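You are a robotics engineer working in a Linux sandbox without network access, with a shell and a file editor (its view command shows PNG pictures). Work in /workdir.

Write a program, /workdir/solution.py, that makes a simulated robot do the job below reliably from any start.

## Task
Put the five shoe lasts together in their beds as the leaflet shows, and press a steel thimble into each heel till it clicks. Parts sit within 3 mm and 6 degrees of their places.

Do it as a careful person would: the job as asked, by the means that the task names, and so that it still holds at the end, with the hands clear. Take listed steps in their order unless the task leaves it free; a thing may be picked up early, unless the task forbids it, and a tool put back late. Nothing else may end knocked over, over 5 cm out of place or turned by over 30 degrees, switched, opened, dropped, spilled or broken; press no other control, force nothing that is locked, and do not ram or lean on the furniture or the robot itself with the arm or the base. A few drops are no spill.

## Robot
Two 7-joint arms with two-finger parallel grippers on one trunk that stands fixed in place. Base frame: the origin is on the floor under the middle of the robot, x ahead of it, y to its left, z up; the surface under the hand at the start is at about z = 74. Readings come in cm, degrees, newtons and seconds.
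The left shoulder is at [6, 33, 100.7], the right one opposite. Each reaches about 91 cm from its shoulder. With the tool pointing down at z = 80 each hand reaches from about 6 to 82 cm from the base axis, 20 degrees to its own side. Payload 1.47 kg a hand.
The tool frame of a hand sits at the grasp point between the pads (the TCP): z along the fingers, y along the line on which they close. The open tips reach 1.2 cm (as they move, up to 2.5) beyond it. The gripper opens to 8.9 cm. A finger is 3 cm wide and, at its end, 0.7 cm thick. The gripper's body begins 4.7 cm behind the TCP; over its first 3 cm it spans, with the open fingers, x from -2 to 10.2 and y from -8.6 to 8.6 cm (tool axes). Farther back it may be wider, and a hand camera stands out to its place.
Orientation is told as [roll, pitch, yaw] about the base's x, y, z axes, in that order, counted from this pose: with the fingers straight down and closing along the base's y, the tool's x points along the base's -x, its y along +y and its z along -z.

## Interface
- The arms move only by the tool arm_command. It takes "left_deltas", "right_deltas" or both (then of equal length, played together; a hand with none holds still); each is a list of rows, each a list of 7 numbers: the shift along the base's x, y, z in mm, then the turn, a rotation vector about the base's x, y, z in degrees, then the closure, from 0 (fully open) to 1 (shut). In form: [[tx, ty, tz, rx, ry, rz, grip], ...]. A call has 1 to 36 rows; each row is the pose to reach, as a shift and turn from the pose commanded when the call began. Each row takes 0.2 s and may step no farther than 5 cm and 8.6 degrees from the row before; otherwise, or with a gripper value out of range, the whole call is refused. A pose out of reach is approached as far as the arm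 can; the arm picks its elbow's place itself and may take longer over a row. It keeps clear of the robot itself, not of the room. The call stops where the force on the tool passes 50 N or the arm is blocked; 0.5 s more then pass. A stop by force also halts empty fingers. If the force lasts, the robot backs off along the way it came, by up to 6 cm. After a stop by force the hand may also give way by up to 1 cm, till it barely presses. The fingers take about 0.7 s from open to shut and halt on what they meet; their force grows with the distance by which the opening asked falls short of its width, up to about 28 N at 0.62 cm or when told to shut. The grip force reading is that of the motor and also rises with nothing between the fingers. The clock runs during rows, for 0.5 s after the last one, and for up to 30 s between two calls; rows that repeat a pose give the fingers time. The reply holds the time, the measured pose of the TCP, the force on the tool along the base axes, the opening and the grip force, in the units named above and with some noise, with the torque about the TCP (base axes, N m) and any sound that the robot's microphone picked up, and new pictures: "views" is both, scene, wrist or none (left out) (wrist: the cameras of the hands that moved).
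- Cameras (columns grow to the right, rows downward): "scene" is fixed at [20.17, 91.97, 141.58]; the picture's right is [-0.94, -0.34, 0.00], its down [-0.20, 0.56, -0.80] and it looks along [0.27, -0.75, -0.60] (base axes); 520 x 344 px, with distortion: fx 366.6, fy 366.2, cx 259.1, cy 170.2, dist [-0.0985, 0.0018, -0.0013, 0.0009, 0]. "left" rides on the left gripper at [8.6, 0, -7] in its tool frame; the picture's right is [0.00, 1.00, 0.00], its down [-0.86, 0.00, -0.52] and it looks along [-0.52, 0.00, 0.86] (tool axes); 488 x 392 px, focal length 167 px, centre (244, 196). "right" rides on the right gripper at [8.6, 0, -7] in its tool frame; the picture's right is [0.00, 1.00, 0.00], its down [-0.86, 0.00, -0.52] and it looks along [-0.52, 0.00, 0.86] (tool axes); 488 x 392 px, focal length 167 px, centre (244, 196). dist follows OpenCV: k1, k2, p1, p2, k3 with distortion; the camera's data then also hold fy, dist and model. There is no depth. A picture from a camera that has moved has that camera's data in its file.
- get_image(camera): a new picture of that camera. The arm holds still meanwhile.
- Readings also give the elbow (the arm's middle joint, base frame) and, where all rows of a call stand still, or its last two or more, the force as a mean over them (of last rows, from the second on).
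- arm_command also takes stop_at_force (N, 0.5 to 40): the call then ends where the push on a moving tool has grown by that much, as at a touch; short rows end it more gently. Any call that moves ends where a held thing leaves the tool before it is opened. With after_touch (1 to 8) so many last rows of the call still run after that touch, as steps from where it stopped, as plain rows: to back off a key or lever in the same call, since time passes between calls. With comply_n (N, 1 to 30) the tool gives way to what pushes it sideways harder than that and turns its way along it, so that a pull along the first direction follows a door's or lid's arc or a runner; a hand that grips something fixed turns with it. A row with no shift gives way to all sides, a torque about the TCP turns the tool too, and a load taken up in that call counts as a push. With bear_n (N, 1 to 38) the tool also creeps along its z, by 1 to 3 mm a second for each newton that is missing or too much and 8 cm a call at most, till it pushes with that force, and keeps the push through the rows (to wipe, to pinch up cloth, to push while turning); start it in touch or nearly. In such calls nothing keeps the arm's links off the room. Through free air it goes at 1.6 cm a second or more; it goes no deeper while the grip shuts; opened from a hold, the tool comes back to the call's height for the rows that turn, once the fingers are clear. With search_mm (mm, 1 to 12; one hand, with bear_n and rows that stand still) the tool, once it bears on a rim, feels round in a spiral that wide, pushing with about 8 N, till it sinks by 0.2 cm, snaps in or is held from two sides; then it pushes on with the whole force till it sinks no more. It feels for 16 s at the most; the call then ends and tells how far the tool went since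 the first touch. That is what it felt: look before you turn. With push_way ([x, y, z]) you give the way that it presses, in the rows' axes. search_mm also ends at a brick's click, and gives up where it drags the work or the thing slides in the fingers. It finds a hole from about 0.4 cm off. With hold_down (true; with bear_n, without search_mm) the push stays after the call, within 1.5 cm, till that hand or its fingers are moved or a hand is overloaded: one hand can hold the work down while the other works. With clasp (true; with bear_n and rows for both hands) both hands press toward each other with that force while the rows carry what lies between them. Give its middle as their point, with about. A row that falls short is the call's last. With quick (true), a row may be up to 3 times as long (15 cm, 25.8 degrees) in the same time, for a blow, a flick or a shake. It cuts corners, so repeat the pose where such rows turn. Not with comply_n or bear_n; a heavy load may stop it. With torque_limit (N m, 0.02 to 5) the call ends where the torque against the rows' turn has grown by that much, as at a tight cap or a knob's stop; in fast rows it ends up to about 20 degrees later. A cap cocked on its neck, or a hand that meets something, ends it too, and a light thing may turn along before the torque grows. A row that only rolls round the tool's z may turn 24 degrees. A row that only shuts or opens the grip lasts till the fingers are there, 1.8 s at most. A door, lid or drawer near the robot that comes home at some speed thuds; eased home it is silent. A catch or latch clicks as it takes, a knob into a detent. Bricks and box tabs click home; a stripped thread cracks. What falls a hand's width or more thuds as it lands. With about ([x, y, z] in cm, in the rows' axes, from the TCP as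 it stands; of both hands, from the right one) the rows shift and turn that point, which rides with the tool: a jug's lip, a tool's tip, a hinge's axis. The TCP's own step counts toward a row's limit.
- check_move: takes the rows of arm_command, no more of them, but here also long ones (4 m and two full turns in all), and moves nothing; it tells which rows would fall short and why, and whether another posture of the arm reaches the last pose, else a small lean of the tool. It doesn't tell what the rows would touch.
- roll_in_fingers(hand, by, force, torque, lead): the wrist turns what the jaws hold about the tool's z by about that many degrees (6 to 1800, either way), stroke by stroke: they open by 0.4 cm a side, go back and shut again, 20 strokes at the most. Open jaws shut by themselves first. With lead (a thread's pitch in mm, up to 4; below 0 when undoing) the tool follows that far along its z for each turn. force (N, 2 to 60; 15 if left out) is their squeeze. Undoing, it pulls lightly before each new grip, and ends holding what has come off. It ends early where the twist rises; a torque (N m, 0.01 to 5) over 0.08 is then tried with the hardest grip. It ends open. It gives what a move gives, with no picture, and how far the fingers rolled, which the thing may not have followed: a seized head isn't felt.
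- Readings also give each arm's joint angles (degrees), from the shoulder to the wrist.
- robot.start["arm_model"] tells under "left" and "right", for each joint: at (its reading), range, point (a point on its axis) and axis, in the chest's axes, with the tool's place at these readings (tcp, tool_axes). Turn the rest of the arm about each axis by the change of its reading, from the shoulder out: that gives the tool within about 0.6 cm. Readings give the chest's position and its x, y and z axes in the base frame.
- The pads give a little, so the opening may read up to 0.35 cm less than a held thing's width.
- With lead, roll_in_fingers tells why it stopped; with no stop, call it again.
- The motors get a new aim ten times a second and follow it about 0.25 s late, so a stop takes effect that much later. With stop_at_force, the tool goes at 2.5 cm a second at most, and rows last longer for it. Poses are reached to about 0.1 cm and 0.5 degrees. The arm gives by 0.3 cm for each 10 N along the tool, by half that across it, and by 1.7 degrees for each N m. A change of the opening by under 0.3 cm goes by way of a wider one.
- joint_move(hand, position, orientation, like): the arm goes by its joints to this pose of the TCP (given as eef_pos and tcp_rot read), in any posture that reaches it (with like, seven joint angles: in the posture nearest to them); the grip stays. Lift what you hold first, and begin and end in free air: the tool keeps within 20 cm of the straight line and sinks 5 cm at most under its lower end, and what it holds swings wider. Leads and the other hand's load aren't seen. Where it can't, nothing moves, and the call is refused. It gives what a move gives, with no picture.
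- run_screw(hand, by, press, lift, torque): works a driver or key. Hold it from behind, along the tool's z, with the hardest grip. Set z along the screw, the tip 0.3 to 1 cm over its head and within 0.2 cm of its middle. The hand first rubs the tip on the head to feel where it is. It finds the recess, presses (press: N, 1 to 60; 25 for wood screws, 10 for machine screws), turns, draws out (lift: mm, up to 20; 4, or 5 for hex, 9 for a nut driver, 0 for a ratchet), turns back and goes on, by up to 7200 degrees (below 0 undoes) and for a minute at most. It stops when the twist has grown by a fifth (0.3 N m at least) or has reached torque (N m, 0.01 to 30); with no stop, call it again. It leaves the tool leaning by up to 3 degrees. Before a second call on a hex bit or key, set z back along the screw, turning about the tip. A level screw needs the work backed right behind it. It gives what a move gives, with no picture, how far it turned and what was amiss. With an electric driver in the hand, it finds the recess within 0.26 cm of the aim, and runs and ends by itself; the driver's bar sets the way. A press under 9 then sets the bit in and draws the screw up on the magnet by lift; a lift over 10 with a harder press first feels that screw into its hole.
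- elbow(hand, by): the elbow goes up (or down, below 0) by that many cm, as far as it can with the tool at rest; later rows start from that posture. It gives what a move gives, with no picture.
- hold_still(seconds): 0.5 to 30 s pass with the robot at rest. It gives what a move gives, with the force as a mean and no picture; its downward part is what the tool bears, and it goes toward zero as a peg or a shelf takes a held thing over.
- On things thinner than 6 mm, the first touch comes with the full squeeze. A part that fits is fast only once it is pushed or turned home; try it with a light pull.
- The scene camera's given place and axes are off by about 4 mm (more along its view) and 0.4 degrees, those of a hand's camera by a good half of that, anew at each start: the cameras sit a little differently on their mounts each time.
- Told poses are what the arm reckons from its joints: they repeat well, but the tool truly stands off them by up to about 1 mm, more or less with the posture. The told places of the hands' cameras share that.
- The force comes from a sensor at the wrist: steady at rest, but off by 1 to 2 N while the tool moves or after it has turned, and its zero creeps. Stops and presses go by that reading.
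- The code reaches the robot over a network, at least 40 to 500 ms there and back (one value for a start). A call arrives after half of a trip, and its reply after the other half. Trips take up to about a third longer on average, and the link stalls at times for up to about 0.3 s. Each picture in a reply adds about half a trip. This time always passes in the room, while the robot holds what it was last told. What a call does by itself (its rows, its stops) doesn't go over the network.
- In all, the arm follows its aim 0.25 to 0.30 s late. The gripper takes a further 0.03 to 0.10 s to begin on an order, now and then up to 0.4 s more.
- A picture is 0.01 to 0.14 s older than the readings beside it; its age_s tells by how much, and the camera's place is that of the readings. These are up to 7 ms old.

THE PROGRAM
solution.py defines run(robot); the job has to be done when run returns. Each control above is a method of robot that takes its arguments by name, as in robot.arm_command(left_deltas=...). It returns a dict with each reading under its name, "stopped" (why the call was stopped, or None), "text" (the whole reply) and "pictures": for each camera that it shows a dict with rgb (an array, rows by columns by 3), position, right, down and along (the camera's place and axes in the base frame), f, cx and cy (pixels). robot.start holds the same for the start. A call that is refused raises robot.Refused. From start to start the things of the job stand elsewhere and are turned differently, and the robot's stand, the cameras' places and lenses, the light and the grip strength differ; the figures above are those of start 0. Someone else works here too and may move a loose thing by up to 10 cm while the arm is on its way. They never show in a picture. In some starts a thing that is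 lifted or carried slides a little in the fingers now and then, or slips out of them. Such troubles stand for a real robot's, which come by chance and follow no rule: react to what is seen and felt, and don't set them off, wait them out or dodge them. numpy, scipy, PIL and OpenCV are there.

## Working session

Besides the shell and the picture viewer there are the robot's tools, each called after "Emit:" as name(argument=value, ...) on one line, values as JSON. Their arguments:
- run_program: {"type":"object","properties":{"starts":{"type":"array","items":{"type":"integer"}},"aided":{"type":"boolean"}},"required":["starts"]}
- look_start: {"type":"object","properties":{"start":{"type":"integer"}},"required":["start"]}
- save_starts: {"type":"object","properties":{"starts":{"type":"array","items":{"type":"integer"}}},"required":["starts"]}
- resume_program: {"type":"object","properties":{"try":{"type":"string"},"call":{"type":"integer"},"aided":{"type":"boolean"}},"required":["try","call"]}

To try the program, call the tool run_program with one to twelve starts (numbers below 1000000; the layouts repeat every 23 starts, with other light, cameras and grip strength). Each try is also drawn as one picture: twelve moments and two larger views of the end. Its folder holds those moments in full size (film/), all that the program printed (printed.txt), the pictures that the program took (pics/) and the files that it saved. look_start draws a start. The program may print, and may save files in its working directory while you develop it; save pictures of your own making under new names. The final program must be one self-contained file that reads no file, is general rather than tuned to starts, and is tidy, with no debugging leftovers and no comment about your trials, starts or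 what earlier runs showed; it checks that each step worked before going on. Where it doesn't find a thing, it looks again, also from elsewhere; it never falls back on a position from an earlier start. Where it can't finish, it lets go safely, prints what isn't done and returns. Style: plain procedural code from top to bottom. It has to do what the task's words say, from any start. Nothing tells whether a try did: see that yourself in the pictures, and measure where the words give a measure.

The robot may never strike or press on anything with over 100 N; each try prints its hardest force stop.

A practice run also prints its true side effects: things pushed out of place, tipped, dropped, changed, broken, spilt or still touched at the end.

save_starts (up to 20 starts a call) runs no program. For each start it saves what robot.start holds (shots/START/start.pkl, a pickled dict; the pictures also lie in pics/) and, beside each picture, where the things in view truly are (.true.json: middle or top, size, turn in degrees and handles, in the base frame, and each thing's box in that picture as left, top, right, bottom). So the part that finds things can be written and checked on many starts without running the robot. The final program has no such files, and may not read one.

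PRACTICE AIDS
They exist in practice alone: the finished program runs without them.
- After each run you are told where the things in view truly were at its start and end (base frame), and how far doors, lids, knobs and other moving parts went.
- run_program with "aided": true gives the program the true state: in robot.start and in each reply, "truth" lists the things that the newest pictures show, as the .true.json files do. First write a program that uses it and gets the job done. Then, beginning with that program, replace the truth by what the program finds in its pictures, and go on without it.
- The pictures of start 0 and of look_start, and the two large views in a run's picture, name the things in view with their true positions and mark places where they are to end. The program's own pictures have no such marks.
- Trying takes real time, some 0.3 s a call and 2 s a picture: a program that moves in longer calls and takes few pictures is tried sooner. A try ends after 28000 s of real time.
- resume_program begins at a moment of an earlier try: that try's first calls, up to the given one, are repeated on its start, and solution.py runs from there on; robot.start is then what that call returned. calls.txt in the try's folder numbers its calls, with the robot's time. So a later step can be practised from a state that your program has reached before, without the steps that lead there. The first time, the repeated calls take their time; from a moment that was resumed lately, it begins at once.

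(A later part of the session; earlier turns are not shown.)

```bash
cd /workdir && wc -l src/*.py && cat src/a_base.py src/b_arm.py
```

```text
  301 src/a_base.py
  241 src/b_arm.py
  218 src/c_cam.py
  198 src/d_parts.py
   38 src/dev.py
  176 src/e_small.py
  110 src/f_plan.py
  229 src/g_survey.py
  532 src/h_work.py
 2043 total
"""Put five shoe lasts together in their beds and press a thimble into each heel.

Lengths are in cm, angles in degrees, forces in N. Poses are 4 x 4 matrices in the base frame.
Both halves of a last share one frame: origin on the sole under the dovetail, x toward the toe, z up.
A thimble's frame has its origin in its foot and z toward its flange.
"""
import itertools

import cv2
import numpy as np
from scipy.interpolate import CubicSpline
from scipy.ndimage import gaussian_filter1d
from scipy.spatial.transform import Rotation

# ---------------------------------------------------------------- the robot

HANDS = ("left", "right")
OTHER = {"left": "right", "right": "left"}
SIDE = {"left": 1, "right": -1}
SHOULDER = {"left": np.array([6, 33, 100.7]), "right": np.array([6, -33, 100.7])}
UPPER_ARM, FOREARM, WRIST_OFFSET, HAND_LENGTH = 29.77, 35.1, 7.6, 24.68
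UPPER_ARM_CRANK, FOREARM_CRANK = 10.16, 12.75
OPEN, EMPTY = 8.9, 0.6
CAMERA_MOUNT = np.array([[0, -0.85627, -0.51653, 8.57],
                         [1, 0, 0, 0],
                         [0, -0.51653, 0.85627, -7.03],
                         [0, 0, 0, 1]])
X, Y, Z = np.eye(3)
POINT_DOWN = np.diag([-1.0, 1, -1, 1])

# ---------------------------------------------------------------- the bench

TABLE = 74.0
BED_FLOOR = TABLE + 1.2
PLATE_TOP = TABLE + 1.7
# The plate is screwed to the bench. Its frame is that of the middle last, and these are given in it.
PLATE_CORNERS = ((-9.5, -19.4), (10.9, 19.4))
BENCH_CORNERS = ((-23.6, -46.0), (38.0, 64.0))
WALL_Y = -55.0
BED_STEP = (0.265, -7.4, 0)
BED_GROWTH = np.array([0.0422, 0.0268])
BED_OUTLINE = np.array([
    (-6.59, 0.55), (-6.65, -0.26), (-6.35, -1.00), (-5.83, -1.60), (-5.13, -1.94), (-4.40, -2.12),
    (-3.65, -2.20), (-2.91, -2.22), (-2.16, -2.21), (-1.43, -2.15), (-0.70, -2.10), (0.04, -2.09),
    (0.77, -2.14), (1.50, -2.24), (2.22, -2.39), (2.93, -2.61), (3.66, -2.74), (4.41, -2.81),
    (5.16, -2.80), (5.90, -2.73), (6.64, -2.58), (7.36, -2.34), (8.04, -1.99), (8.65, -1.50),
    (9.11, -0.84), (9.14, -0.03), (8.68, 0.60), (8.15, 1.14), (7.54, 1.58), (6.90, 1.96),
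    (6.21, 2.26), (5.51, 2.52), (4.78, 2.70), (4.04, 2.79), (3.29, 2.81), (2.54, 2.77),
    (1.81, 2.68), (1.07, 2.60), (0.34, 2.49), (-0.39, 2.40), (-1.13, 2.34), (-1.86, 2.29),
    (-2.59, 2.26), (-3.33, 2.22), (-4.08, 2.19), (-4.83, 2.07), (-5.55, 1.79), (-6.17, 1.30)])
BLOCK_HEIGHT = 1.6
LEAFLET = np.array([(x, y, z) for x, z in [*np.linspace((-0.3, 0), (13.2, 26.5), 9), (19, 0)]
                    for y in np.linspace(21, -21, 12)])

# ---------------------------------------------------------------- the parts

COLOURS = ("yellow", "green", "orange", "blue", "red")  # sizes 21 to 25, beds from left to right
HUES = (46, 120, 22, 216, 2.5)
WOOD = len(COLOURS)
# Cross-sections of size 23: share of the length, middle y, bottom z, top z, half widths at SECTION_LEVELS.
SECTION_LEVELS = np.array([0, 0.07, 0.25, 0.5, 0.76, 0.94, 1])
SECTIONS = {
    "forepart": np.array([
        [0.000, 0.18, 0.00, 5.18, 1.84, 2.07, 2.15, 1.95, 1.62, 1.32, 1.19],
        [0.056, 0.20, 0.00, 5.39, 1.93, 2.07, 2.18, 2.00, 1.67, 1.36, 1.17],
        [0.206, 0.20, 0.00, 4.55, 2.05, 2.26, 2.37, 2.20, 1.78, 1.29, 0.97],
        [0.362, 0.07, 0.00, 3.45, 2.32, 2.53, 2.63, 2.46, 1.96, 1.38, 1.02],
        [0.539, -0.07, 0.02, 2.50, 2.36, 2.57, 2.63, 2.49, 2.00, 1.30, 0.88],
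        [0.717, -0.24, 0.05, 2.09, 2.07, 2.20, 2.26, 2.14, 1.74, 1.21, 0.80],
        [0.858, -0.37, 0.07, 1.84, 1.55, 1.63, 1.66, 1.56, 1.23, 0.82, 0.50],
        [0.953, -0.45, 0.08, 1.53, 0.89, 0.91, 0.94, 0.87, 0.69, 0.41, 0.21],
        [0.997, -0.43, 0.07, 1.15, 0.36, 0.39, 0.37, 0.34, 0.28, 0.18, 0.06],
        [1.008, -0.42, 0.07, 0.99, 0.19, 0.19, 0.19, 0.16, 0.13, 0.08, 0.03]]),
    "heel": np.array([
        [-1.005, 0.00, 0.00, 5.52, 0.25, 0.33, 0.38, 0.35, 0.24, 0.10, 0.05],
        [-0.996, 0.00, 0.00, 5.54, 0.44, 0.50, 0.53, 0.49, 0.36, 0.29, 0.25],
        [-0.948, 0.00, 0.00, 5.58, 0.96, 1.05, 1.12, 1.05, 0.87, 0.69, 0.64],
        [-0.852, 0.00, 0.00, 5.60, 1.45, 1.56, 1.67, 1.51, 1.23, 1.04, 0.95],
        [-0.702, 0.00, 0.00, 5.60, 1.74, 1.88, 1.96, 1.81, 1.52, 1.26, 1.15],
        [-0.495, 0.00, 0.00, 5.60, 1.84, 1.99, 2.07, 1.91, 1.60, 1.31, 1.19],
        [-0.250, 0.07, 0.00, 5.60, 1.84, 1.98, 2.07, 1.91, 1.62, 1.32, 1.20],
        [0.000, 0.19, 0.00, 5.60, 1.84, 2.05, 2.14, 1.95, 1.63, 1.33, 1.22]])}
LENGTH_SHARE = {"forepart": 0.58, "heel": 0.42}
TONGUE_DEPTH = 0.73
HEEL_HEIGHT = 5.6
HOLE_FROM_BACK = 2.58
THIMBLE_LENGTH, THIMBLE_RADIUS, FLANGE_RADIUS, FLANGE_THICKNESS, BORE_RADIUS = 2.8, 0.6, 0.8, 0.2, 0.42
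# Centre of mass, and the directions that point down when the thing is at rest, upright first.
CENTRES = {"forepart": (3.25, 0.05, 1.7), "heel": (-3.08, 0.04, 2.64), "thimble": (0, 0, 1.5)}
RESTS = {
    "forepart": ((0, 0, -1), (0.36, 0.73, 0.58), (0.19, -0.83, 0.52), (0.44, 0, 0.9), (-0.92, 0.39, 0),
                 (-0.88, -0.48, 0)),
    "heel": ((0, 0, -1), (-0.08, 0.98, 0.19), (0.03, -0.98, 0.19), (1, 0, 0), (0, 0, 1)),
    "thimble": ((0, 0, -1), (1, 0, -0.08), (0, 0, 1))}
# Ways to grip size 23: the point between the pads, the line on which they close, the width there,
# how far the fingers reach below the point, and a cost.
GRIPS = {
    "forepart": (((3.3, 0.05, 1.3), Y, 5.3, 0.6, 0), ((1.5, 0.2, 2.6), Y, 4.5, 0.6, 15),
                 ((6.2, -0.2, 1.05), 0.1 * X + 0.995 * Z, 2.4, 0.6, 20)),
    "heel": (((-2.6, 0.05, 1.5), Y, 4.35, 0.7, 0), ((-2.6, 0.05, 3.2), Y, 3.85, 0.7, 12),
             ((-3.2, 0, 3), X, 6.45, 1.2, 5), ((-2.6, 0.05, 2.8), Z, 5.6, 1.2, 30)),
    "thimble": (((0, 0, 2.7), Y, 1.6, 1.1, 0), ((0, 0, 2.7), Y, 1.6, 0.6, 8), ((0, 0, 1.4), Y, 1.4, 0.45, 10))}


# ---------------------------------------------------------------- geometry

def norm(v):
    return np.linalg.norm(v, axis=-1)


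def unit(v):
    return v / np.maximum(norm(v), 1e-9)[..., None]


def dot(a, b):
    return (a * b).sum(-1)


def across(v, axis):
    """The share of v that is square to the axis."""
    return v - dot(v, axis)[..., None] * axis


def angle_about(a, b, axis):
    return np.degrees(np.arctan2(dot(np.cross(a, b), axis), dot(a, b)))


def angle_between(a, b):
    return np.degrees(np.arccos(np.clip(dot(unit(a), unit(b)), -1, 1)))


def shift(v):
    v = np.asarray(v, float)
    pose = np.tile(np.eye(4), v.shape[:-1] + (1, 1))
    pose[..., :3, 3] = v
    return pose


def turn(vector):
    vector = np.asarray(vector, float)
    pose = shift(0 * vector)
    matrices = Rotation.from_rotvec(vector.reshape(-1, 3), degrees=True).as_matrix()
    pose[..., :3, :3] = matrices.reshape(vector.shape + (3,))
    return pose


def turn_onto(a, b):
    """The least turn that takes the direction a onto b."""
    axis = np.cross(a, b)
    return turn((unit(axis) if norm(axis) > 1e-6 else X) * angle_between(a, b))


def turn_between(a, b):
    """The rotation vector, in base axes, from pose a to pose b."""
    return Rotation.from_matrix(b[:3, :3] @ a[:3, :3].T).as_rotvec(degrees=True)


def about(point, rotation):
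    return shift(point) @ rotation @ shift(-np.asarray(point))


def place_of(pose):
    return pose[..., :3, 3]


def apply(pose, points):
    return np.asarray(points) @ pose[:3, :3].T + pose[:3, 3]


def apply_each(poses, points):
    return points @ np.swapaxes(poses[..., :3, :3], -1, -2) + place_of(poses)[..., None, :]


def at_height(xy, z):
    xy = np.asarray(xy, float)
    return np.concatenate([xy, np.zeros(xy.shape[:-1] + (1,)) + np.asarray(z)[..., None]], -1)


def grid(*axes):
    return np.stack(np.meshgrid(*axes, indexing="ij"), -1)


def box_corners(low, high):
    return np.array(list(itertools.product(*zip(low, high))), float)


def outline_normals(outline):
    tangent = unit(np.roll(outline, -1, -2) - np.roll(outline, 1, -2))
    return np.stack([tangent[..., 1], -tangent[..., 0]], -1)


# ---------------------------------------------------------------- shapes

def last_lofts(kind, size):
    """Rings of points, in order along x, for the body and, on a forepart, the tongue."""
    table = SECTIONS[kind]
    x = np.outer(table[:, 0], np.ones(7)) * (21 + size) / 1.5 * LENGTH_SHARE[kind]
    z = table[:, 2:3] + (table[:, 3:4] - table[:, 2:3]) * SECTION_LEVELS
    flanks = []
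    for side in (1, -1):
        flank = np.stack([x, (table[:, 1:2] + side * table[:, 4:]) * (5.2 + 0.15 * size) / 5.5, z], -1)
        for axis in (0, 1):
            count = flank.shape[axis]
            spline = CubicSpline(np.arange(count), flank, axis=axis, bc_type="natural")
            flank = spline(np.arange(0, count - 0.9, 0.5))
        flanks.append(flank[:, ::side])
    lofts = [np.concatenate(flanks, 1)]
    if kind == "forepart":
        heights = (0.37, 2.3, 4.5, 4.7, 4.7, 4.5, 2.3, 0.37)
        widths = (1, 1, 1, 0.2, -0.2, -1, -1, -1)
        lofts.append(np.array([[(depth, half * w, h) for w, h in zip(widths, heights)]
                               for depth, half in ((-TONGUE_DEPTH, 0.59), (0, 0.33))]))
    return lofts


def circle(radius, z, count=24):
    angles = np.linspace(0, 2 * np.pi, count, endpoint=False)
    return at_height(radius * np.stack([np.cos(angles), np.sin(angles)], -1), z)


def thimble_lofts():
    neck = THIMBLE_LENGTH - FLANGE_THICKNESS
    return [np.array([circle(THIMBLE_RADIUS, 0), circle(THIMBLE_RADIUS, neck)]),
            np.array([circle(FLANGE_RADIUS, neck), circle(FLANGE_RADIUS, THIMBLE_LENGTH)])]


def mesh_edges(lofts):
    """One row for each directed edge: its two corners, its own face and the face across it."""
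    faces, first = [], 0
    for loft in lofts:
        index = first + np.arange(loft[..., 0].size).reshape(loft.shape[:2])
        beside = np.roll(index, -1, 1)
        faces += list(np.stack([index[:-1], beside[:-1], beside[1:], index[1:]], -1).reshape(-1, 4))
        faces += [index[0, ::-1], index[-1]]
        first += index.size
    owner = {edge: i for i, face in enumerate(faces) for edge in zip(face, np.roll(face, -1))}
    return np.array([(a, b, face, owner[b, a]) for (a, b), face in owner.items()])


def new_thing(kind, size=None):
    """A forepart, heel or thimble whose pose is not known yet."""
    centre = np.array(CENTRES[kind], float)
    if kind == "thimble":
        name, size, lofts = "thimble", None, thimble_lofts()
    else:
        name, lofts = f"{COLOURS[size]} {kind}", last_lofts(kind, size)
        centre[0] *= (21 + size) / 23
    pieces = [lofts[0][:8], lofts[0][7:], lofts[1]] if kind == "forepart" else lofts
    return {"name": name, "kind": kind, "size": size, "centre": centre, "pose": None, "last_pose": None,
            "failed": [], "tries": 0,
            **dict.fromkeys(("seated", "plugged", "clicked", "shifted", "doubted", "missing"), False),
            "points": np.concatenate([loft.reshape(-1, 3) for loft in lofts]),
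            "edges": mesh_edges(lofts), "pieces": [piece.reshape(-1, 3) for piece in pieces]}


def hole_mouth(heel):
    return np.array([heel["points"][:, 0].min() + HOLE_FROM_BACK, 0, HEEL_HEIGHT])


def centre_of(thing):
    return apply(thing["pose"], thing["centre"])


def latest_pose(thing):
    return thing["last_pose"] if thing["pose"] is None else thing["pose"]


def part(job, kind, size):
    return next(thing for thing in job["things"] if (thing["kind"], thing["size"]) == (kind, size))


def other_half(job, thing):
    return part(job, "heel" if thing["kind"] == "forepart" else "forepart", thing["size"])


def joined(job, thing):
    """Whether the thing is a half of a last that hangs on the other half by the dovetail."""
    if thing["kind"] == "thimble" or other_half(job, thing)["pose"] is None:
        return False
    relative = np.linalg.inv(other_half(job, thing)["pose"]) @ thing["pose"]
    return (abs(place_of(relative)) < (0.8, 0.8, 5)).all() and norm(turn_between(np.eye(4), relative)) < 15


def thimbles(job):
    return [thing for thing in job["things"] if thing["kind"] == "thimble"]


def bed_pose(job, size):
    return job["plate"] @ shift(np.multiply(BED_STEP, size - 2))


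def bed_outlines():
    return np.array([BED_OUTLINE * (1 + BED_GROWTH * k) + np.multiply(BED_STEP[:2], k) for k in range(-2, 3)])


def depth_within(job, corners, points):
    """How far the points lie inside a rectangle of the plate's frame."""
    local = apply(np.linalg.inv(job["plate"]), points)[..., :2]
    return np.minimum(local - corners[0], corners[1] - local).min(-1)


# ---------------------------------------------------------------- kinematics, with the elbow up

def solve_arm(hand, poses):
    """For tool poses: joint angles, the reach to spare (below 0 if out of reach), elbow and wrist."""
    axis, shoulder = poses[..., :3, 2], SHOULDER[hand]
    hand_root = place_of(poses) - HAND_LENGTH * axis
    outward = unit(across((hand_root - shoulder) * (1, 1, 0), axis))
    for _ in range(14):
        wrist = hand_root - WRIST_OFFSET * outward
        span, ahead = norm(wrist - shoulder), unit(wrist - shoulder)
        above = unit(across(Z, ahead))
        dip = np.arccos(np.clip((span ** 2 + FOREARM ** 2 - UPPER_ARM ** 2) / (2 * span * FOREARM), -1, 1))
        dip = dip[..., None]
        roll_dip = dip + np.radians(FOREARM_CRANK)
        forearm = np.cos(roll_dip) * ahead - np.sin(roll_dip) * above
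        outward = unit(outward + unit(across(forearm, axis)))
    elbow = wrist - FOREARM * (np.cos(dip) * ahead - np.sin(dip) * above)
    heading = unit(ahead * (1, 1, 0))
    hinge, sign = np.cross(Z, heading), -SIDE[hand]
    joints = np.stack([
        sign * angle_about(X, heading, Z),
        angle_about(Z, elbow - shoulder, hinge) - UPPER_ARM_CRANK,
        0 * span,
        angle_about(elbow - shoulder, wrist - elbow, hinge) + UPPER_ARM_CRANK + FOREARM_CRANK,
        sign * angle_about(hinge, np.cross(forearm, axis), forearm),
        angle_between(forearm, axis),
        sign * angle_about(outward, poses[..., :3, 0], axis)], -1)
    usable = ((abs(joints[..., 6]) < 167) & (abs(joints[..., 5] - 72) < 54) & (abs(joints[..., 4]) < 120)
              & (angle_between(outward, across(forearm, axis)) < 3) & (span > 21))
    return joints, np.where(usable, UPPER_ARM + FOREARM - 0.5 - span, -10), elbow, wrist


def pose_of_joints(hand, joints):
    """The tool poses for rows of joint angles."""
    q = np.moveaxis(np.asarray(joints, float), -1, 0)[..., None]
    sign = -SIDE[hand]
    return (shift(SHOULDER[hand]) @ turn(sign * q[0] * Z) @ turn(q[1] * Y) @ turn(sign * q[2] * Z)
            @ shift(apply(turn(UPPER_ARM_CRANK * Y), UPPER_ARM * Z)) @ turn(q[3] * Y)
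            @ shift(apply(turn(-FOREARM_CRANK * Y), FOREARM * Z)) @ turn(sign * q[4] * Z) @ turn(q[5] * Y)
            @ shift((-WRIST_OFFSET, 0, HAND_LENGTH)) @ turn((sign * q[6] + 180) * Z))


def upright_tool(place, yaw):
    return shift(place) @ turn(yaw * Z) @ POINT_DOWN


# ---------------------------------------------------------------- clearance

def tip_reach(gap):
    """How far the fingertips stand beyond the TCP at this opening."""
    return np.sqrt(5.47 ** 2 - (gap / 2 - 0.95) ** 2) - 3.0


def hand_balls(gap):
    """Balls (x, y, z, radius) that cover the hand, in the tool frame. All but the fingers' are padded."""
    tip, half = tip_reach(gap), gap / 2
    balls = [(9.4, 0, -8.4, 2.4), (7, 0, -10, 1.6), (5, 0, -11.5, 1.6), (-4, 0, -9.3, 3), (-4, 0, -11.5, 3)]
    balls += [(0, 0, z, 5.2) for z in (-13.5, -17, -21, -25)]
    for side in (1, -1):
        balls += [(x, side * (half + 0.35), tip - 0.33, 0.37) for x in (-1.2, -0.6, 0, 0.6, 1.2)]
        balls += [(x, side * (half + 0.58), tip - up, 0.65) for x in (-1, 0, 1) for up in (1.3, 2.2, 3.1, 4)]
        balls += [(0, side * (half + 0.6), tip - 5.4, 1.4), (0, side * (3.8 + 0.4 * gap), tip - 6.9, 1.7)]
        balls += [(0, side * y, z, r) for y in (1, 3) for z, r in ((-7, 2.5), (-10, 3.6))]
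    return np.array(balls)


def solid(pose, points, pad=0.0):
    """A convex obstacle round the points: its bounding planes and its bounding ball."""
    normals = unit(np.array([n for n in itertools.product((-3, -1, 0, 1, 3), repeat=3)
                             if 3 in np.abs(n) and (0 in n or 1 not in np.abs(n))], float)) @ pose[:3, :3].T
    points = apply(pose, points)
    middle = (points.min(0) + points.max(0)) / 2
    return normals, (points @ normals.T).max(0) + pad, middle, norm(points - middle).max() + pad


def half_space(point, normal):
    return normal[None], np.array([dot(point, normal)]), point, np.inf


def obstacles(job, hand, without=()):
    """Everything that this hand must keep off, but for the things named. Bench and plate come first."""
    plate, (low, high) = job["plate"], PLATE_CORNERS
    found = [half_space(TABLE * Z, Z), solid(plate, box_corners((*low, -2), (*high, PLATE_TOP - BED_FLOOR))),
             half_space(apply(plate, WALL_Y * Y), plate[:3, 1]), solid(job["leaflet"], LEAFLET, 0.3), *job["clutter"]]
    for thing in job["things"]:
        sunk = thing["kind"] == "thimble" and thing["seated"]
        if thing["pose"] is not None and not sunk and not any(thing is other for other in without):
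            found += [solid(thing["pose"], piece) for piece in thing["pieces"]]
    if hand:
        found.append(solid(park_pose(OTHER[hand]), box_corners((-30, -9, -32), (11, 9, 18)), 1.0))
    return found


def ball_clearance(solids, centres, radii):
    """The least distance, up to 3 cm, from each row of balls to the solids."""
    radii = np.broadcast_to(radii, centres.shape[:-1]).ravel()
    flat = centres.reshape(-1, 3)
    squares = dot(flat, flat)
    least = np.full(len(flat), 3.0)
    for normals, offsets, middle, size in solids:
        near = np.flatnonzero(squares - 2 * flat @ middle + middle @ middle < (size + radii + 3) ** 2)
        if len(near):
            least[near] = np.minimum(least[near], (flat[near] @ normals.T - offsets).max(1) - radii[near])
    return least.reshape(centres.shape[:-1]).min(-1)


def hand_clearance(solids, poses, gap, load=None):
    """The clearance of the hand and its load (points in the tool frame) at each of the tool poses."""
    balls = hand_balls(gap)
    if load is not None:
        balls = np.concatenate([balls, np.c_[load, np.full(len(load), 0.3)]])
    return ball_clearance(solids, apply_each(poses, balls[:, :3]), balls[:, 3])


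def arm_clearance(solids, elbow, wrist):
    return ball_clearance(solids, np.stack([wrist, (wrist + elbow) / 2, elbow], -2), (8, 9, 10.5))


def clearance(solids, hand, poses, gap, load=None):
    return np.minimum(hand_clearance(solids, poses, gap, load), arm_clearance(solids, *solve_arm(hand, poses)[2:]))


# ---------------------------------------------------------------- moving

def note(job, reply):
    job["readings"].update({key: value for key, value in reply.items() if key != "pictures"})
    job["clicks"] += any(sound in str(reply.get("heard")) for sound in ("snap", "click"))
    return reply


def told_pose(job, hand):
    pose = shift(job["readings"][f"{hand}_eef_pos"])
    pose[:3, :3] = Rotation.from_euler("xyz", job["readings"][f"{hand}_tcp_rot"], degrees=True).as_matrix()
    return pose @ POINT_DOWN


def tool_pose(job, hand):
    return shift(job["arm_offset"][hand] + job["tool_offset"][hand]) @ told_pose(job, hand)


def finger_gap(job, hand):
    return float(np.clip(job["readings"][f"{hand}_finger_gap"], 0, OPEN))


def send(job, hand, steps, **options):
    """Play rows of (shift, turn) with the present grip."""
    rows = [[float(v) for v in (*np.multiply(step[:3], 10), *step[3:], job["closure"][hand])] for step in steps]
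    return note(job, job["robot"].arm_command(**{f"{hand}_deltas": rows}, **options))


def move_by(job, hand, way, rotation=(0, 0, 0), speed=12.0, **options):
    """A straight move that starts and ends softly."""
    count = int(np.clip(np.ceil(max(norm(way) / (0.2 * speed), norm(rotation) / 4)), 1, 34))
    shares = (1 - np.cos(np.pi * np.arange(1, count + 1) / count)) / 2
    return send(job, hand, np.outer(np.r_[shares, 1, 1], np.r_[way, rotation]), **options)


def move_to(job, hand, goal, **options):
    here = tool_pose(job, hand)
    return move_by(job, hand, place_of(goal) - place_of(here), turn_between(here, goal), **options)


def set_gap(job, hand, gap):
    job["closure"][hand] = float(np.clip(1 - gap / OPEN, 0, 1))
    return send(job, hand, np.zeros((1, 6)))


def drawn_back(hand, pose, distance):
    """The pose raised, and pulled in as far as the arm's reach asks."""
    inward = unit((SHOULDER[hand] - place_of(pose)) * (1, 1, 0))
    poses = shift(distance * (Z + np.outer(np.linspace(0, 1, 11), inward))) @ pose
    return poses[np.argmax(solve_arm(hand, poses)[1] > 0.3)]


def routes(job, hand, goal, load, without):
    """Yields routes of poses to the goal, lowest first: by how much they lack room, the poses and their joints."""
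    solids, tall_things = obstacles(job, hand, without), [half_space((TABLE + HEEL_HEIGHT - 0.6) * Z, Z)]
    here, gap = tool_pose(job, hand), finger_gap(job, hand)
    for rises in sorted(itertools.product((0, 3, 7, 11, 16), repeat=2), key=sum):
        route = np.array([drawn_back(hand, pose, rise) for pose, rise in zip((here, goal), rises) if rise] + [goal])
        joints, spare, _, _ = solve_arm(hand, route)
        if spare.min() > -0.3:
            stations = np.r_[[job["readings"][f"{hand}_joint angles"]], joints]
            poses = pose_of_joints(hand, np.concatenate([np.linspace(a, b, 50) for a, b in zip(stations, stations[1:])]))
            yield max(lack_of_room(clearance(solids, hand, poses, gap, load), poses, 0.8),
                      lack_of_room(clearance(tall_things, hand, poses, gap, load), poses, 0.4)), route, joints


def lack_of_room(room, poses, slope):
    """By how much a path falls short of room. It may have less only as it rises from its start or sinks to its end."""
    needs = [room[end] - 0.3 + slope * norm(across(place_of(poses) - place_of(poses[end]), Z)) for end in (0, -1)]
    return (np.minimum(np.minimum(*needs), 1.5) - room).max()


def travel(job, hand, goal, load=None, without=()):
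    """Go to a pose in free air by the joints, on the lowest clear route. Tells whether it got there."""
    gap = finger_gap(job, hand)
    for _ in range(3):
        least, stations = 1.0, []
        for lack, route, joints in routes(job, hand, goal, load, without):
            if lack < least:
                least, stations = lack, list(zip(route, joints))
            if lack <= 0:
                break
        if least > 0: say("ROUTE", least, place_of(tool_pose(job, hand)), place_of(goal))
        if stations and all(swing(job, hand, *station) and finger_gap(job, hand) > gap - 1 for station in stations):
            return True
        if finger_gap(job, hand) < gap - 1:
            break
        move_to(job, hand, drawn_back(hand, tool_pose(job, hand), 3), stop_at_force=10)
    return False


def swing(job, hand, goal, like, halvings=2):
    """One move by the joints, to the goal in the posture given. Where it is refused, it is made in halves."""
    place = place_of(goal) - job["arm_offset"][hand] - job["tool_offset"][hand]
    angles = Rotation.from_matrix((goal @ POINT_DOWN)[:3, :3]).as_euler("xyz", degrees=True)
    try:
        note(job, job["robot"].joint_move(hand=hand, position=place.tolist(), orientation=angles.tolist(),
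                                          like=like.tolist()))
    except job["robot"].Refused:
        middle = (like + job["readings"][f"{hand}_joint angles"]) / 2
        return (halvings > 0 and swing(job, hand, pose_of_joints(hand, middle), middle, halvings - 1)
                and swing(job, hand, goal, like, halvings - 1))
    return norm(place_of(tool_pose(job, hand)) - place_of(goal)) < 1.0


def park_pose(hand):
    return upright_tool(SHOULDER[hand] + (29, 0, 14), 180)


def park(job, hand):
    goal = park_pose(hand)
    return norm(place_of(tool_pose(job, hand)) - place_of(goal)) < 1.0 or travel(job, hand, goal)


def go(job, hand, goal, load=None, without=()):
    """Travel with the other arm out of the way."""
    return park(job, OTHER[hand]) and travel(job, hand, goal, load, without)
```

```bash
cd /workdir && cat src/c_cam.py src/d_parts.py
```

```text
# ---------------------------------------------------------------- pictures

def chroma(image):
    red, green, blue = np.moveaxis(image, -1, 0)
    return np.stack([red - (green + blue) / 2, (green - blue) * 0.866], -1)


def hue_axis(hue):
    return np.array([np.cos(np.radians(hue)), np.sin(np.radians(hue))], np.float32)


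def white_balanced(rgb):
    """The picture scaled so that its commonest tint, that of the bench, is a mid grey."""
    image = rgb.astype(np.float32)
    samples = image[:300:3, ::3].reshape(-1, 3) + 1
    samples = samples[(samples.min(1) > 0.62 * samples.max(1)) & (samples.mean(1) > 0.6 * samples.mean())]
    tints = samples / samples.mean(1, keepdims=True)
    white = np.median(tints, 0)
    for _ in range(3):
        apart = abs(tints - white).max(1)
        white = np.median(tints[apart <= np.median(apart)], 0)
    return image * (150 / np.median(samples.mean(1)) / white).astype(np.float32)


def colour_labels(image):
    """For each pixel the index of its part colour, WOOD, or -1."""
    hue, saturation, value = cv2.split(cv2.cvtColor(cv2.GaussianBlur(image, (0, 0), 0.7), cv2.COLOR_RGB2HSV))
    labels = np.full(hue.shape, -1, np.int8)
    bands = ((WOOD, 22, 90, 0.25), (0, 40, 62, 0.42), (1, 90, 160, 0.2), (2, 13, 28, 0.55), (3, 195, 235, 0.36),
             (4, -12, 12, 0.42))
    for label, low, high, least in bands:
        labels[((hue - low) % 360 < high - low) & (saturation > least) & (saturation * value > 12)] = label
    return labels


def make_view(job, hand, picture):
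    camera = shift(picture["position"])
    axes = np.array([picture["right"], picture["down"], picture["along"]], float).T
    camera[:3, :3] = Rotation.from_matrix(axes).as_matrix()
    image = white_balanced(picture["rgb"])
    view = {"hand": hand, "told": camera, "image": image, "labels": colour_labels(image),
            "focal": picture["f"], "middle": np.array([picture["cx"], picture["cy"]]) - 0.5,
            "gap": finger_gap(job, hand)}
    locate_view(job, view)
    return view


def camera_pose(view, arm_offset, mount_error):
    return shift(arm_offset) @ view["told"] @ shift(mount_error[:3]) @ turn(mount_error[3:])


def locate_view(job, view):
    """Apply the calibration to a view, and mark the pixels that its own hand hides."""
    hand = view["hand"]
    view["camera"] = camera_pose(view, job["arm_offset"][hand], job["mount_error"][hand])
    view["tool"] = shift(job["arm_offset"][hand]) @ view["told"] @ np.linalg.inv(CAMERA_MOUNT)
    tip, half = tip_reach(view["gap"]), view["gap"] / 2
    finger = box_corners((-1.55, half, tip - 4.6), (1.55, half + 1.25, tip - 0.9))
    finger = np.r_[finger, box_corners((-1.55, half, tip - 1), (1.55, half + 0.7, tip))]
    link = np.r_[box_corners((-1.4, half, tip - 6.5), (1.4, half + 1.4, tip - 4)),
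                 box_corners((-1, 1, -7), (1, 5 + 0.45 * view["gap"], tip - 5.8))]
    body = box_corners((-2, -5.2, -7.5), (2.1, 5.2, -4.6))
    fingers = [finger, link, finger * (1, -1, 1), link * (1, -1, 1)]
    view["palm"] = grown(silhouette(view, view["tool"], [body]), 2)
    view["hidden"] = grown(silhouette(view, view["tool"], fingers), 2) | view["palm"]


def look(job, hand):
    view = make_view(job, hand, job["robot"].get_image(camera=hand)["pictures"][hand])
    job["tool_offset"][hand] += place_of(view["tool"]) - place_of(tool_pose(job, hand))
    return view


def project(view, points, camera=None):
    camera = view["camera"] if camera is None else camera
    local = (points - place_of(camera)) @ camera[:3, :3]
    return local[..., :2] / np.maximum(local[..., 2:], 0.3) * view["focal"] + view["middle"]


def back_project(view, pixel, z):
    """Where the ray through a pixel meets the level z."""
    ray = view["camera"][:3, :3] @ np.r_[(pixel - view["middle"]) / view["focal"], 1]
    eye = place_of(view["camera"])
    return eye + ray * (z - eye[2]) / min(ray[2], -1e-3)


def sample(channel, pixels):
    """The channel's values at a 2-D array of pixels; NaN outside the picture."""
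    return cv2.remap(channel, pixels.astype(np.float32), None, cv2.INTER_LINEAR, borderValue=(np.nan,) * 4)


def masked(channel, hidden):
    return np.where(hidden, np.nan, channel).astype(np.float32)


def grown(mask, pixels):
    return cv2.dilate(mask.astype(np.uint8), np.ones((2 * pixels + 1,) * 2, np.uint8)) > 0


def silhouette(view, pose, pieces):
    mask = np.zeros(view["labels"].shape, np.uint8)
    for piece in pieces:
        points = apply(pose, piece)
        points = points[(points - place_of(view["camera"])) @ view["camera"][:3, 2] > 0.3]
        if len(points):
            pixels = np.round(project(view, points).clip(-6000, 6000) * 4).astype(np.int32)
            cv2.fillConvexPoly(mask, cv2.convexHull(pixels), 1, shift=2)
    return mask > 0


def find_edges(channel, pixels, normals, reach, brightness=None):
    """Along each normal the place where the channel falls most steeply, and by how much it falls.

    A change of brightness, which is sharper than one of colour, counts where it goes with the fall."""
    steps = np.arange(-reach - 2, reach + 2.01, 0.25)
    lines = pixels[:, None] + steps[:, None] * normals[:, None]
    profiles = sample(channel, lines)
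    seen = np.isfinite(profiles).all(1)
    profiles = np.nan_to_num(profiles)
    slope = -gaussian_filter1d(profiles, 3, axis=1, order=1, mode="nearest")
    if brightness is not None:
        change = gaussian_filter1d(np.nan_to_num(sample(brightness, lines)), 3, axis=1, order=1, mode="nearest")
        slope = np.sqrt(np.maximum(slope, 0) * (abs(slope) + 0.7 * abs(change)))
    row, peak = np.arange(len(pixels)), slope[:, 8:-8].argmax(1) + 8
    before, top, after = slope[row, peak - 1], slope[row, peak], slope[row, peak + 1]
    offset = steps[peak] + 0.25 * np.clip((before - after) / (2 * (before - 2 * top + after) - 1e-6), -1, 1)
    fall = (profiles[row, peak - 8] - profiles[row, peak + 8]) * (top >= np.maximum(before, after))
    return pixels + offset[:, None] * normals, np.where(seen, fall, np.nan)


def robust_step(misfit, values, spread, scale):
    """One Gauss-Newton step that discounts misfits beyond the scale and keeps values within their spread."""
    errors = misfit(values)
    slopes = np.stack([(misfit(values + 1e-3 * step) - errors) * 1e3 for step in np.eye(len(values))], -1)
    prior = 0.25 / np.square(spread)
    step = np.zeros(len(values))
    for _ in range(3):
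        weighted = slopes.T / (1 + ((errors + slopes @ step) / scale) ** 2)
        step = -np.linalg.solve(weighted @ slopes + np.diag(prior), weighted @ errors + prior * values)
    return values + step


def top_down(views, channels, points):
    """The channels of all views sampled at a 2-D array of points; NaN where a view does not see them."""
    return np.array([sample(masked(channel, view["hidden"]), project(view, points))
                     for view, channel in zip(views, channels)])


def mean_seen(values, axis=0):
    return np.nansum(values, axis) / np.maximum(np.isfinite(values).sum(axis), 1)


# ---------------------------------------------------------------- the plate, and calibrating on it

def find_plate(views):
    """The plate's rough pose from the pattern of its five wooden beds, or None."""
    cell = 0.25
    xs, ys = np.arange(20, 100, cell), np.arange(-60, 60, cell)
    wood = top_down(views, [view["labels"] == WOOD for view in views], at_height(grid(xs, ys), PLATE_TOP))
    wood = mean_seen(wood).astype(np.float32)
    best, pose = 0.6, None
    for yaw in np.arange(-20, 21, 2):
        pattern = np.zeros((104, 168), np.float32)
        outlines = apply(turn(yaw * Z), at_height(bed_outlines(), 0))[..., 1::-1] / cell + (84, 52)
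        cv2.fillPoly(pattern, list(np.round(outlines).astype(np.int32)), 1)
        _, score, _, (column, row) = cv2.minMaxLoc(cv2.matchTemplate(wood, pattern, cv2.TM_CCOEFF_NORMED))
        if score > best:
            best, pose = score, shift((xs[row + 52], ys[column + 84], BED_FLOOR)) @ turn(yaw * Z)
    return pose


def bed_edges(view, camera, plate, reach):
    """Points of the beds' outlines (plate frame), where the picture shows them, and their normals there."""
    outlines = bed_outlines()
    points, outward = outlines.reshape(-1, 2), outline_normals(outlines).reshape(-1, 2)
    eye = apply(np.linalg.inv(plate), place_of(camera))
    points = at_height(points, (PLATE_TOP - BED_FLOOR) * (dot(eye[:2] - points, outward) > 0))
    pixels = project(view, apply(plate, points), camera)
    normals = -outline_normals(pixels.reshape(outlines.shape)).reshape(-1, 2)
    light = view["image"] if reach > 2 else view["image"] ** 2 / 300
    covered = view["hidden"] | ((view["labels"] >= 0) & (view["labels"] != WOOD))
    found, fall = find_edges(masked(light[..., 0] - light[..., 2], covered), pixels, normals, reach)
    good = fall > 12
    return points[good], found[good], normals[good]


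def calibrate(job, views):
    """Fit the plate's pose, each camera's seat on its mount and each arm's offset to the beds' outlines."""
    rough = job["plate"]

    def plate_at(values):
        return shift((*values[:2], 0)) @ rough @ turn(values[2] * Z)

    def camera_at(values, view):
        own = values[3:].reshape(2, 9)[HANDS.index(view["hand"])]
        return camera_pose(view, own[:3], own[3:])

    def misfit(values):
        plate = plate_at(values)
        return np.concatenate([dot(project(view, apply(plate, points), camera_at(values, view)) - found, normals)
                               for view, (points, found, normals) in zip(views, edges)])

    values = np.zeros(21)
    spread = np.r_[2, 2, 3, np.tile([0.05, 0.05, 0.02, 0.3, 0.3, 0.5, 0.3, 0.3, 0.3], 2)]
    for reach in (7, 5, 4, 3, 2, 1.5, 1.5):
        edges = [bed_edges(view, camera_at(values, view), plate_at(values), reach) for view in views]
        values = robust_step(misfit, values, spread, reach / 4)
    errors = abs(misfit(values))
    if len(errors) < 300 or np.median(errors) > 0.45:
        return False
    job["plate"] = plate_at(values)
    for hand, own in zip(HANDS, values[3:].reshape(2, 9)):
        job["arm_offset"][hand], job["mount_error"][hand] = own[:3], own[3:]
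    for view in views:
        locate_view(job, view)
    return True


# ---------------------------------------------------------------- finding the halves of the lasts

REACHES = (8, 6, 4, 3, 2, 1.5, 1.5)  # pixels within which the rounds of a fit look for edges


def contour(view, thing, pose):
    """Points of the thing (its own frame) along its outline in a picture, their pixels and outward normals."""
    edges, pixels = thing["edges"], project(view, apply(pose, thing["points"]))
    a, b = pixels[edges[:, 0]], pixels[edges[:, 1]]
    facing = np.bincount(edges[:, 2], a[:, 0] * b[:, 1] - a[:, 1] * b[:, 0]) < 0
    rim = edges[facing[edges[:, 2]] & ~facing[edges[:, 3]], :2]
    a, b = pixels[rim[:, 0]], pixels[rim[:, 1]]
    ends = np.cumsum(np.r_[0, norm(b - a)])
    stops = np.arange(0.5, ends[-1], max(2.0, ends[-1] / 250))
    i = np.searchsorted(ends, stops) - 1
    share = ((stops - ends[i]) / norm(b - a)[i])[:, None]
    points = thing["points"][rim[i, 0]] * (1 - share) + thing["points"][rim[i, 1]] * share
    pixels, normals = project(view, apply(pose, points)), unit(b - a)[i, ::-1] * (-1, 1)
    beside = ((pixels + 0.3 * normals) @ (1, 1j))[:, None]
    outer = abs(np.angle((b @ (1, 1j) - beside) / (a @ (1, 1j) - beside)).sum(1)) < 3
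    return points[outer], pixels[outer], normals[outer]


def part_view(job, thing, view):
    """The view with the masks and channels that show this part, blanked where something else may cover it."""
    def channels(image, choosiness):
        tint = chroma(image)
        colour = np.maximum(tint @ axis - choosiness * abs(tint @ (axis[::-1] * (-1, 1))), -3)
        return masked(colour, blind), image.min(2)

    labels, axis = view["labels"], hue_axis(HUES[thing["size"]])
    others = ((labels >= 0) & (labels != WOOD) & (labels != thing["size"])).astype(np.uint8)
    blind = view["hidden"] | (cv2.morphologyEx(others, cv2.MORPH_OPEN, np.ones((3, 3))) > 0)
    mate = other_half(job, thing)
    if latest_pose(mate) is not None:
        blind = blind | silhouette(view, latest_pose(mate), mate["pieces"])
    bench = bench_points(job, 2, TABLE).reshape(-1, 3)
    unsure = blind | ~silhouette(view, np.eye(4), [bench]) | silhouette(view, job["leaflet"], [LEAFLET])
    if COLOURS[thing["size"]] == "orange":  # its highlights have the colour of wood
        unsure |= (labels == WOOD) & grown(labels == thing["size"], 8)
    light = view["image"] ** 2 / 150
    return dict(view, unsure=unsure, own=(labels == thing["size"]) & ~unsure,
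                dark=masked(-light.max(2), view["hidden"]), coarse=channels(view["image"], 1), fine=channels(light, 0))


def hole_edges(view, heel, pose, reach):
    """Points round a heel's hole, where the picture shows them, their normals and contrast."""
    points = hole_mouth(heel) + circle(THIMBLE_RADIUS, 0)
    pixels = project(view, apply(pose, points))
    normals = -outline_normals(pixels)
    found, fall = find_edges(view["dark"], pixels, normals, reach)
    return points, found, normals, fall


def outline_edges(job, view, thing, pose, reach):
    """The outline's points that are in sight, where the picture shows them, their normals and contrast."""
    points, pixels, normals = contour(view, thing, pose)
    if len(points) == 0:
        return points, pixels, normals, np.zeros(0)
    colour, brightness = view["coarse" if reach > 2 else "fine"]
    found, fall = find_edges(colour, pixels + 0.4 * normals, normals, reach, brightness)
    edges = [points, found, normals, fall]
    eye = apply(np.linalg.inv(pose), place_of(view["camera"]))
    if thing["kind"] == "heel" and not thing["plugged"] and unit(eye - hole_mouth(thing))[2] > 0.35:
        edges = [np.concatenate(pair) for pair in zip(edges, hole_edges(view, thing, pose, reach))]
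    world = apply(pose, edges[0])
    seen = np.isfinite(edges[3]) & ((world[:, 2] > PLATE_TOP) | (depth_within(job, PLATE_CORNERS, world) < 0))
    return [values[seen] for values in edges]


def fit_outline(job, thing, views, start, spread, frame=None, reaches=REACHES):
    """The pose that fits the outlines best, and the share of them that it fits.

    It may leave the start by about the spread: three shifts and three turns in the given frame."""
    frame = shift(apply(start, thing["centre"])) if frame is None else frame
    local = np.linalg.inv(frame) @ start

    def pose_at(values):
        return frame @ shift(values[:3]) @ turn(values[3:]) @ local

    def misfit(values):
        pose = pose_at(values)
        return np.concatenate([dot(project(view, apply(pose, points)) - found, normals)[fall > 8]
                               for view, (points, found, normals, fall) in zip(views, edges)])

    values = np.zeros(6)
    for reach in reaches:
        edges = [outline_edges(job, view, thing, pose_at(values), reach) for view in views]
        values = robust_step(misfit, values, spread, reach / 3)
    return pose_at(values), (abs(misfit(values)) < 0.8).sum() / max(sum(len(e[0]) for e in edges), 40)


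def overlap(view, thing, pose):
    """How well the silhouette matches the colour patch, and the shift in pixels that would centre it."""
    shape = silhouette(view, pose, thing["pieces"]) & ~view["unsure"]
    both = np.count_nonzero(shape & view["own"])
    if both == 0:
        return 0, np.zeros(2)
    drawn, seen = (cv2.moments(mask.astype(np.uint8), True) for mask in (shape, view["own"]))
    apart = [seen[key] / seen["m00"] - drawn[key] / drawn["m00"] for key in ("m10", "m01")]
    return both / (drawn["m00"] + seen["m00"] - both), np.array(apart)


def patch_at(view, spot):
    """The view cut down to the colour patch that lies at a spot of the bench."""
    corners = project(view, spot + box_corners((-6, -6, -2), (6, 6, 5)))
    left, top = np.clip(corners.min(0), 0, np.subtract(view["own"].shape[::-1], 2)).astype(int)
    right, bottom = np.maximum(corners.max(0), (left + 2, top + 2)).astype(int)
    cut = dict(view, middle=view["middle"] - (left, top),
               **{key: view[key][top:bottom, left:right] for key in ("labels", "own", "unsure")})
    _, patches = cv2.connectedComponents(cut["own"].astype(np.uint8))
    core = silhouette(cut, shift(spot), [box_corners((-1, -1, -1), (1, 1, 1))])
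    return dict(cut, own=np.isin(patches, patches[core & cut["own"]]))


def best_views(views, spot, count):
    """The views that show a spot most fully and from nearest by."""
    def worth(view):
        pixels = project(view, spot + circle(3, 0, 12))
        return np.mean(sample(view["hidden"].astype(np.float32), pixels[None]) == 0) ** 3 / norm(
            place_of(view["camera"]) - spot)

    return [view for view in sorted(views, key=worth, reverse=True)[:count] if worth(view) > 0.004]


def floor_at(job, spot):
    return PLATE_TOP if depth_within(job, PLATE_CORNERS, at_height(spot[:2], 0)) > 0 else TABLE


def resting_pose(job, thing, rest, yaw, spot):
    pose = turn(yaw * Z) @ turn_onto(np.array(rest, float), -Z)
    lift = floor_at(job, spot) - apply(pose, thing["points"])[:, 2].min()
    return shift(at_height((spot - apply(pose, thing["centre"]))[:2], lift)) @ pose


def bench_points(job, cell, z, near=None, radius=0):
    """A grid of points at the level z, over the bench or round a spot."""
    low, high = apply(job["plate"], at_height(BENCH_CORNERS, 0)) if near is None else (near - radius, near + radius)
    return at_height(grid(np.arange(low[0], high[0], cell), np.arange(low[1], high[1], cell)), z)


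def colour_spots(job, views):
    """The middles of the patches where most views agree on the part's colour, largest first."""
    points = bench_points(job, 0.4, TABLE + 2)
    votes = np.array([sample(masked(view["own"], view["unsure"]), project(view, points)) for view in views])
    count, patches, stats, _ = cv2.connectedComponentsWithStats((mean_seen(votes) > 0.6).astype(np.uint8))
    order = sorted(range(1, count), key=lambda i: -stats[i, cv2.CC_STAT_AREA])
    spots = [points[patches == i].mean(0) for i in order if stats[i, cv2.CC_STAT_AREA] > 25]
    return [spot for spot in spots if ball_clearance([solid(job["leaflet"], LEAFLET)], spot[None], 0) > 0][:4]


def poses_at(job, thing, views, spot, rests):
    """The likeliest resting poses of a part at a spot."""
    patches = [patch_at(view, spot) for view in views[:3]]
    ranked = []
    for rest, yaw in itertools.product(rests, range(0, 360, 20)):
        pose = resting_pose(job, thing, rest, yaw, spot)
        for patch in patches[1::-1]:
            middle = apply(pose, thing["centre"])
            aim = project(patch, middle) + overlap(patch, thing, pose)[1]
            pose = resting_pose(job, thing, rest, yaw, back_project(patch, aim, middle[2]))
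        ranked.append((np.mean([overlap(patch, thing, pose)[0] for patch in patches]), pose))
    return [pose for score, pose in sorted(ranked, key=lambda entry: -entry[0])[:2 + len(rests)] if score > 0.5]


def tilt_of(pose):
    return angle_between(pose[..., :3, 2], Z)


def settle_on(job, thing, views, start, level):
    """Fit from a starting pose, level on the bench or freely. Gives the fit's quality and the pose."""
    views = best_views(views, apply(start, thing["centre"]), 4)
    if not views:
        return 0, start
    pose, share = fit_outline(job, thing, views, start, (2, 2, 0.01, 0.01, 0.01, 20) if level else (1, 1, 1, 15, 15, 15))
    cover = np.mean([overlap(patch_at(view, apply(pose, thing["centre"])), thing, pose)[0] for view in views])
    return min(share, 2 * cover - 0.8), pose


def find_part(job, thing, views):
    """The pose of a part in these views, or None."""
    views = [part_view(job, thing, view) for view in views]
    fits = [(0.6, None)]
    if thing["last_pose"] is not None:
        level = tilt_of(thing["last_pose"]) < 1 and abs(place_of(thing["last_pose"])[2] - TABLE) < 0.3
        fits.append(settle_on(job, thing, views, thing["last_pose"], level))
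        fits.append(settle_on(job, thing, views, bed_pose(job, thing["size"]), False))
    for rests in (RESTS[thing["kind"]][:1], RESTS[thing["kind"]]):
        if max(quality for quality, _ in fits) > 0.8:
            break
        for spot in colour_spots(job, views):
            nearest = best_views(views, spot, 3)
            for start in poses_at(job, thing, nearest, spot, rests) if nearest else ():
                fits.append(settle_on(job, thing, views, start, len(rests) == 1))
    thing["quality"] = sorted(quality for quality, _ in fits)[::-1]
    return max(fits, key=lambda fit: fit[0])[1]
```

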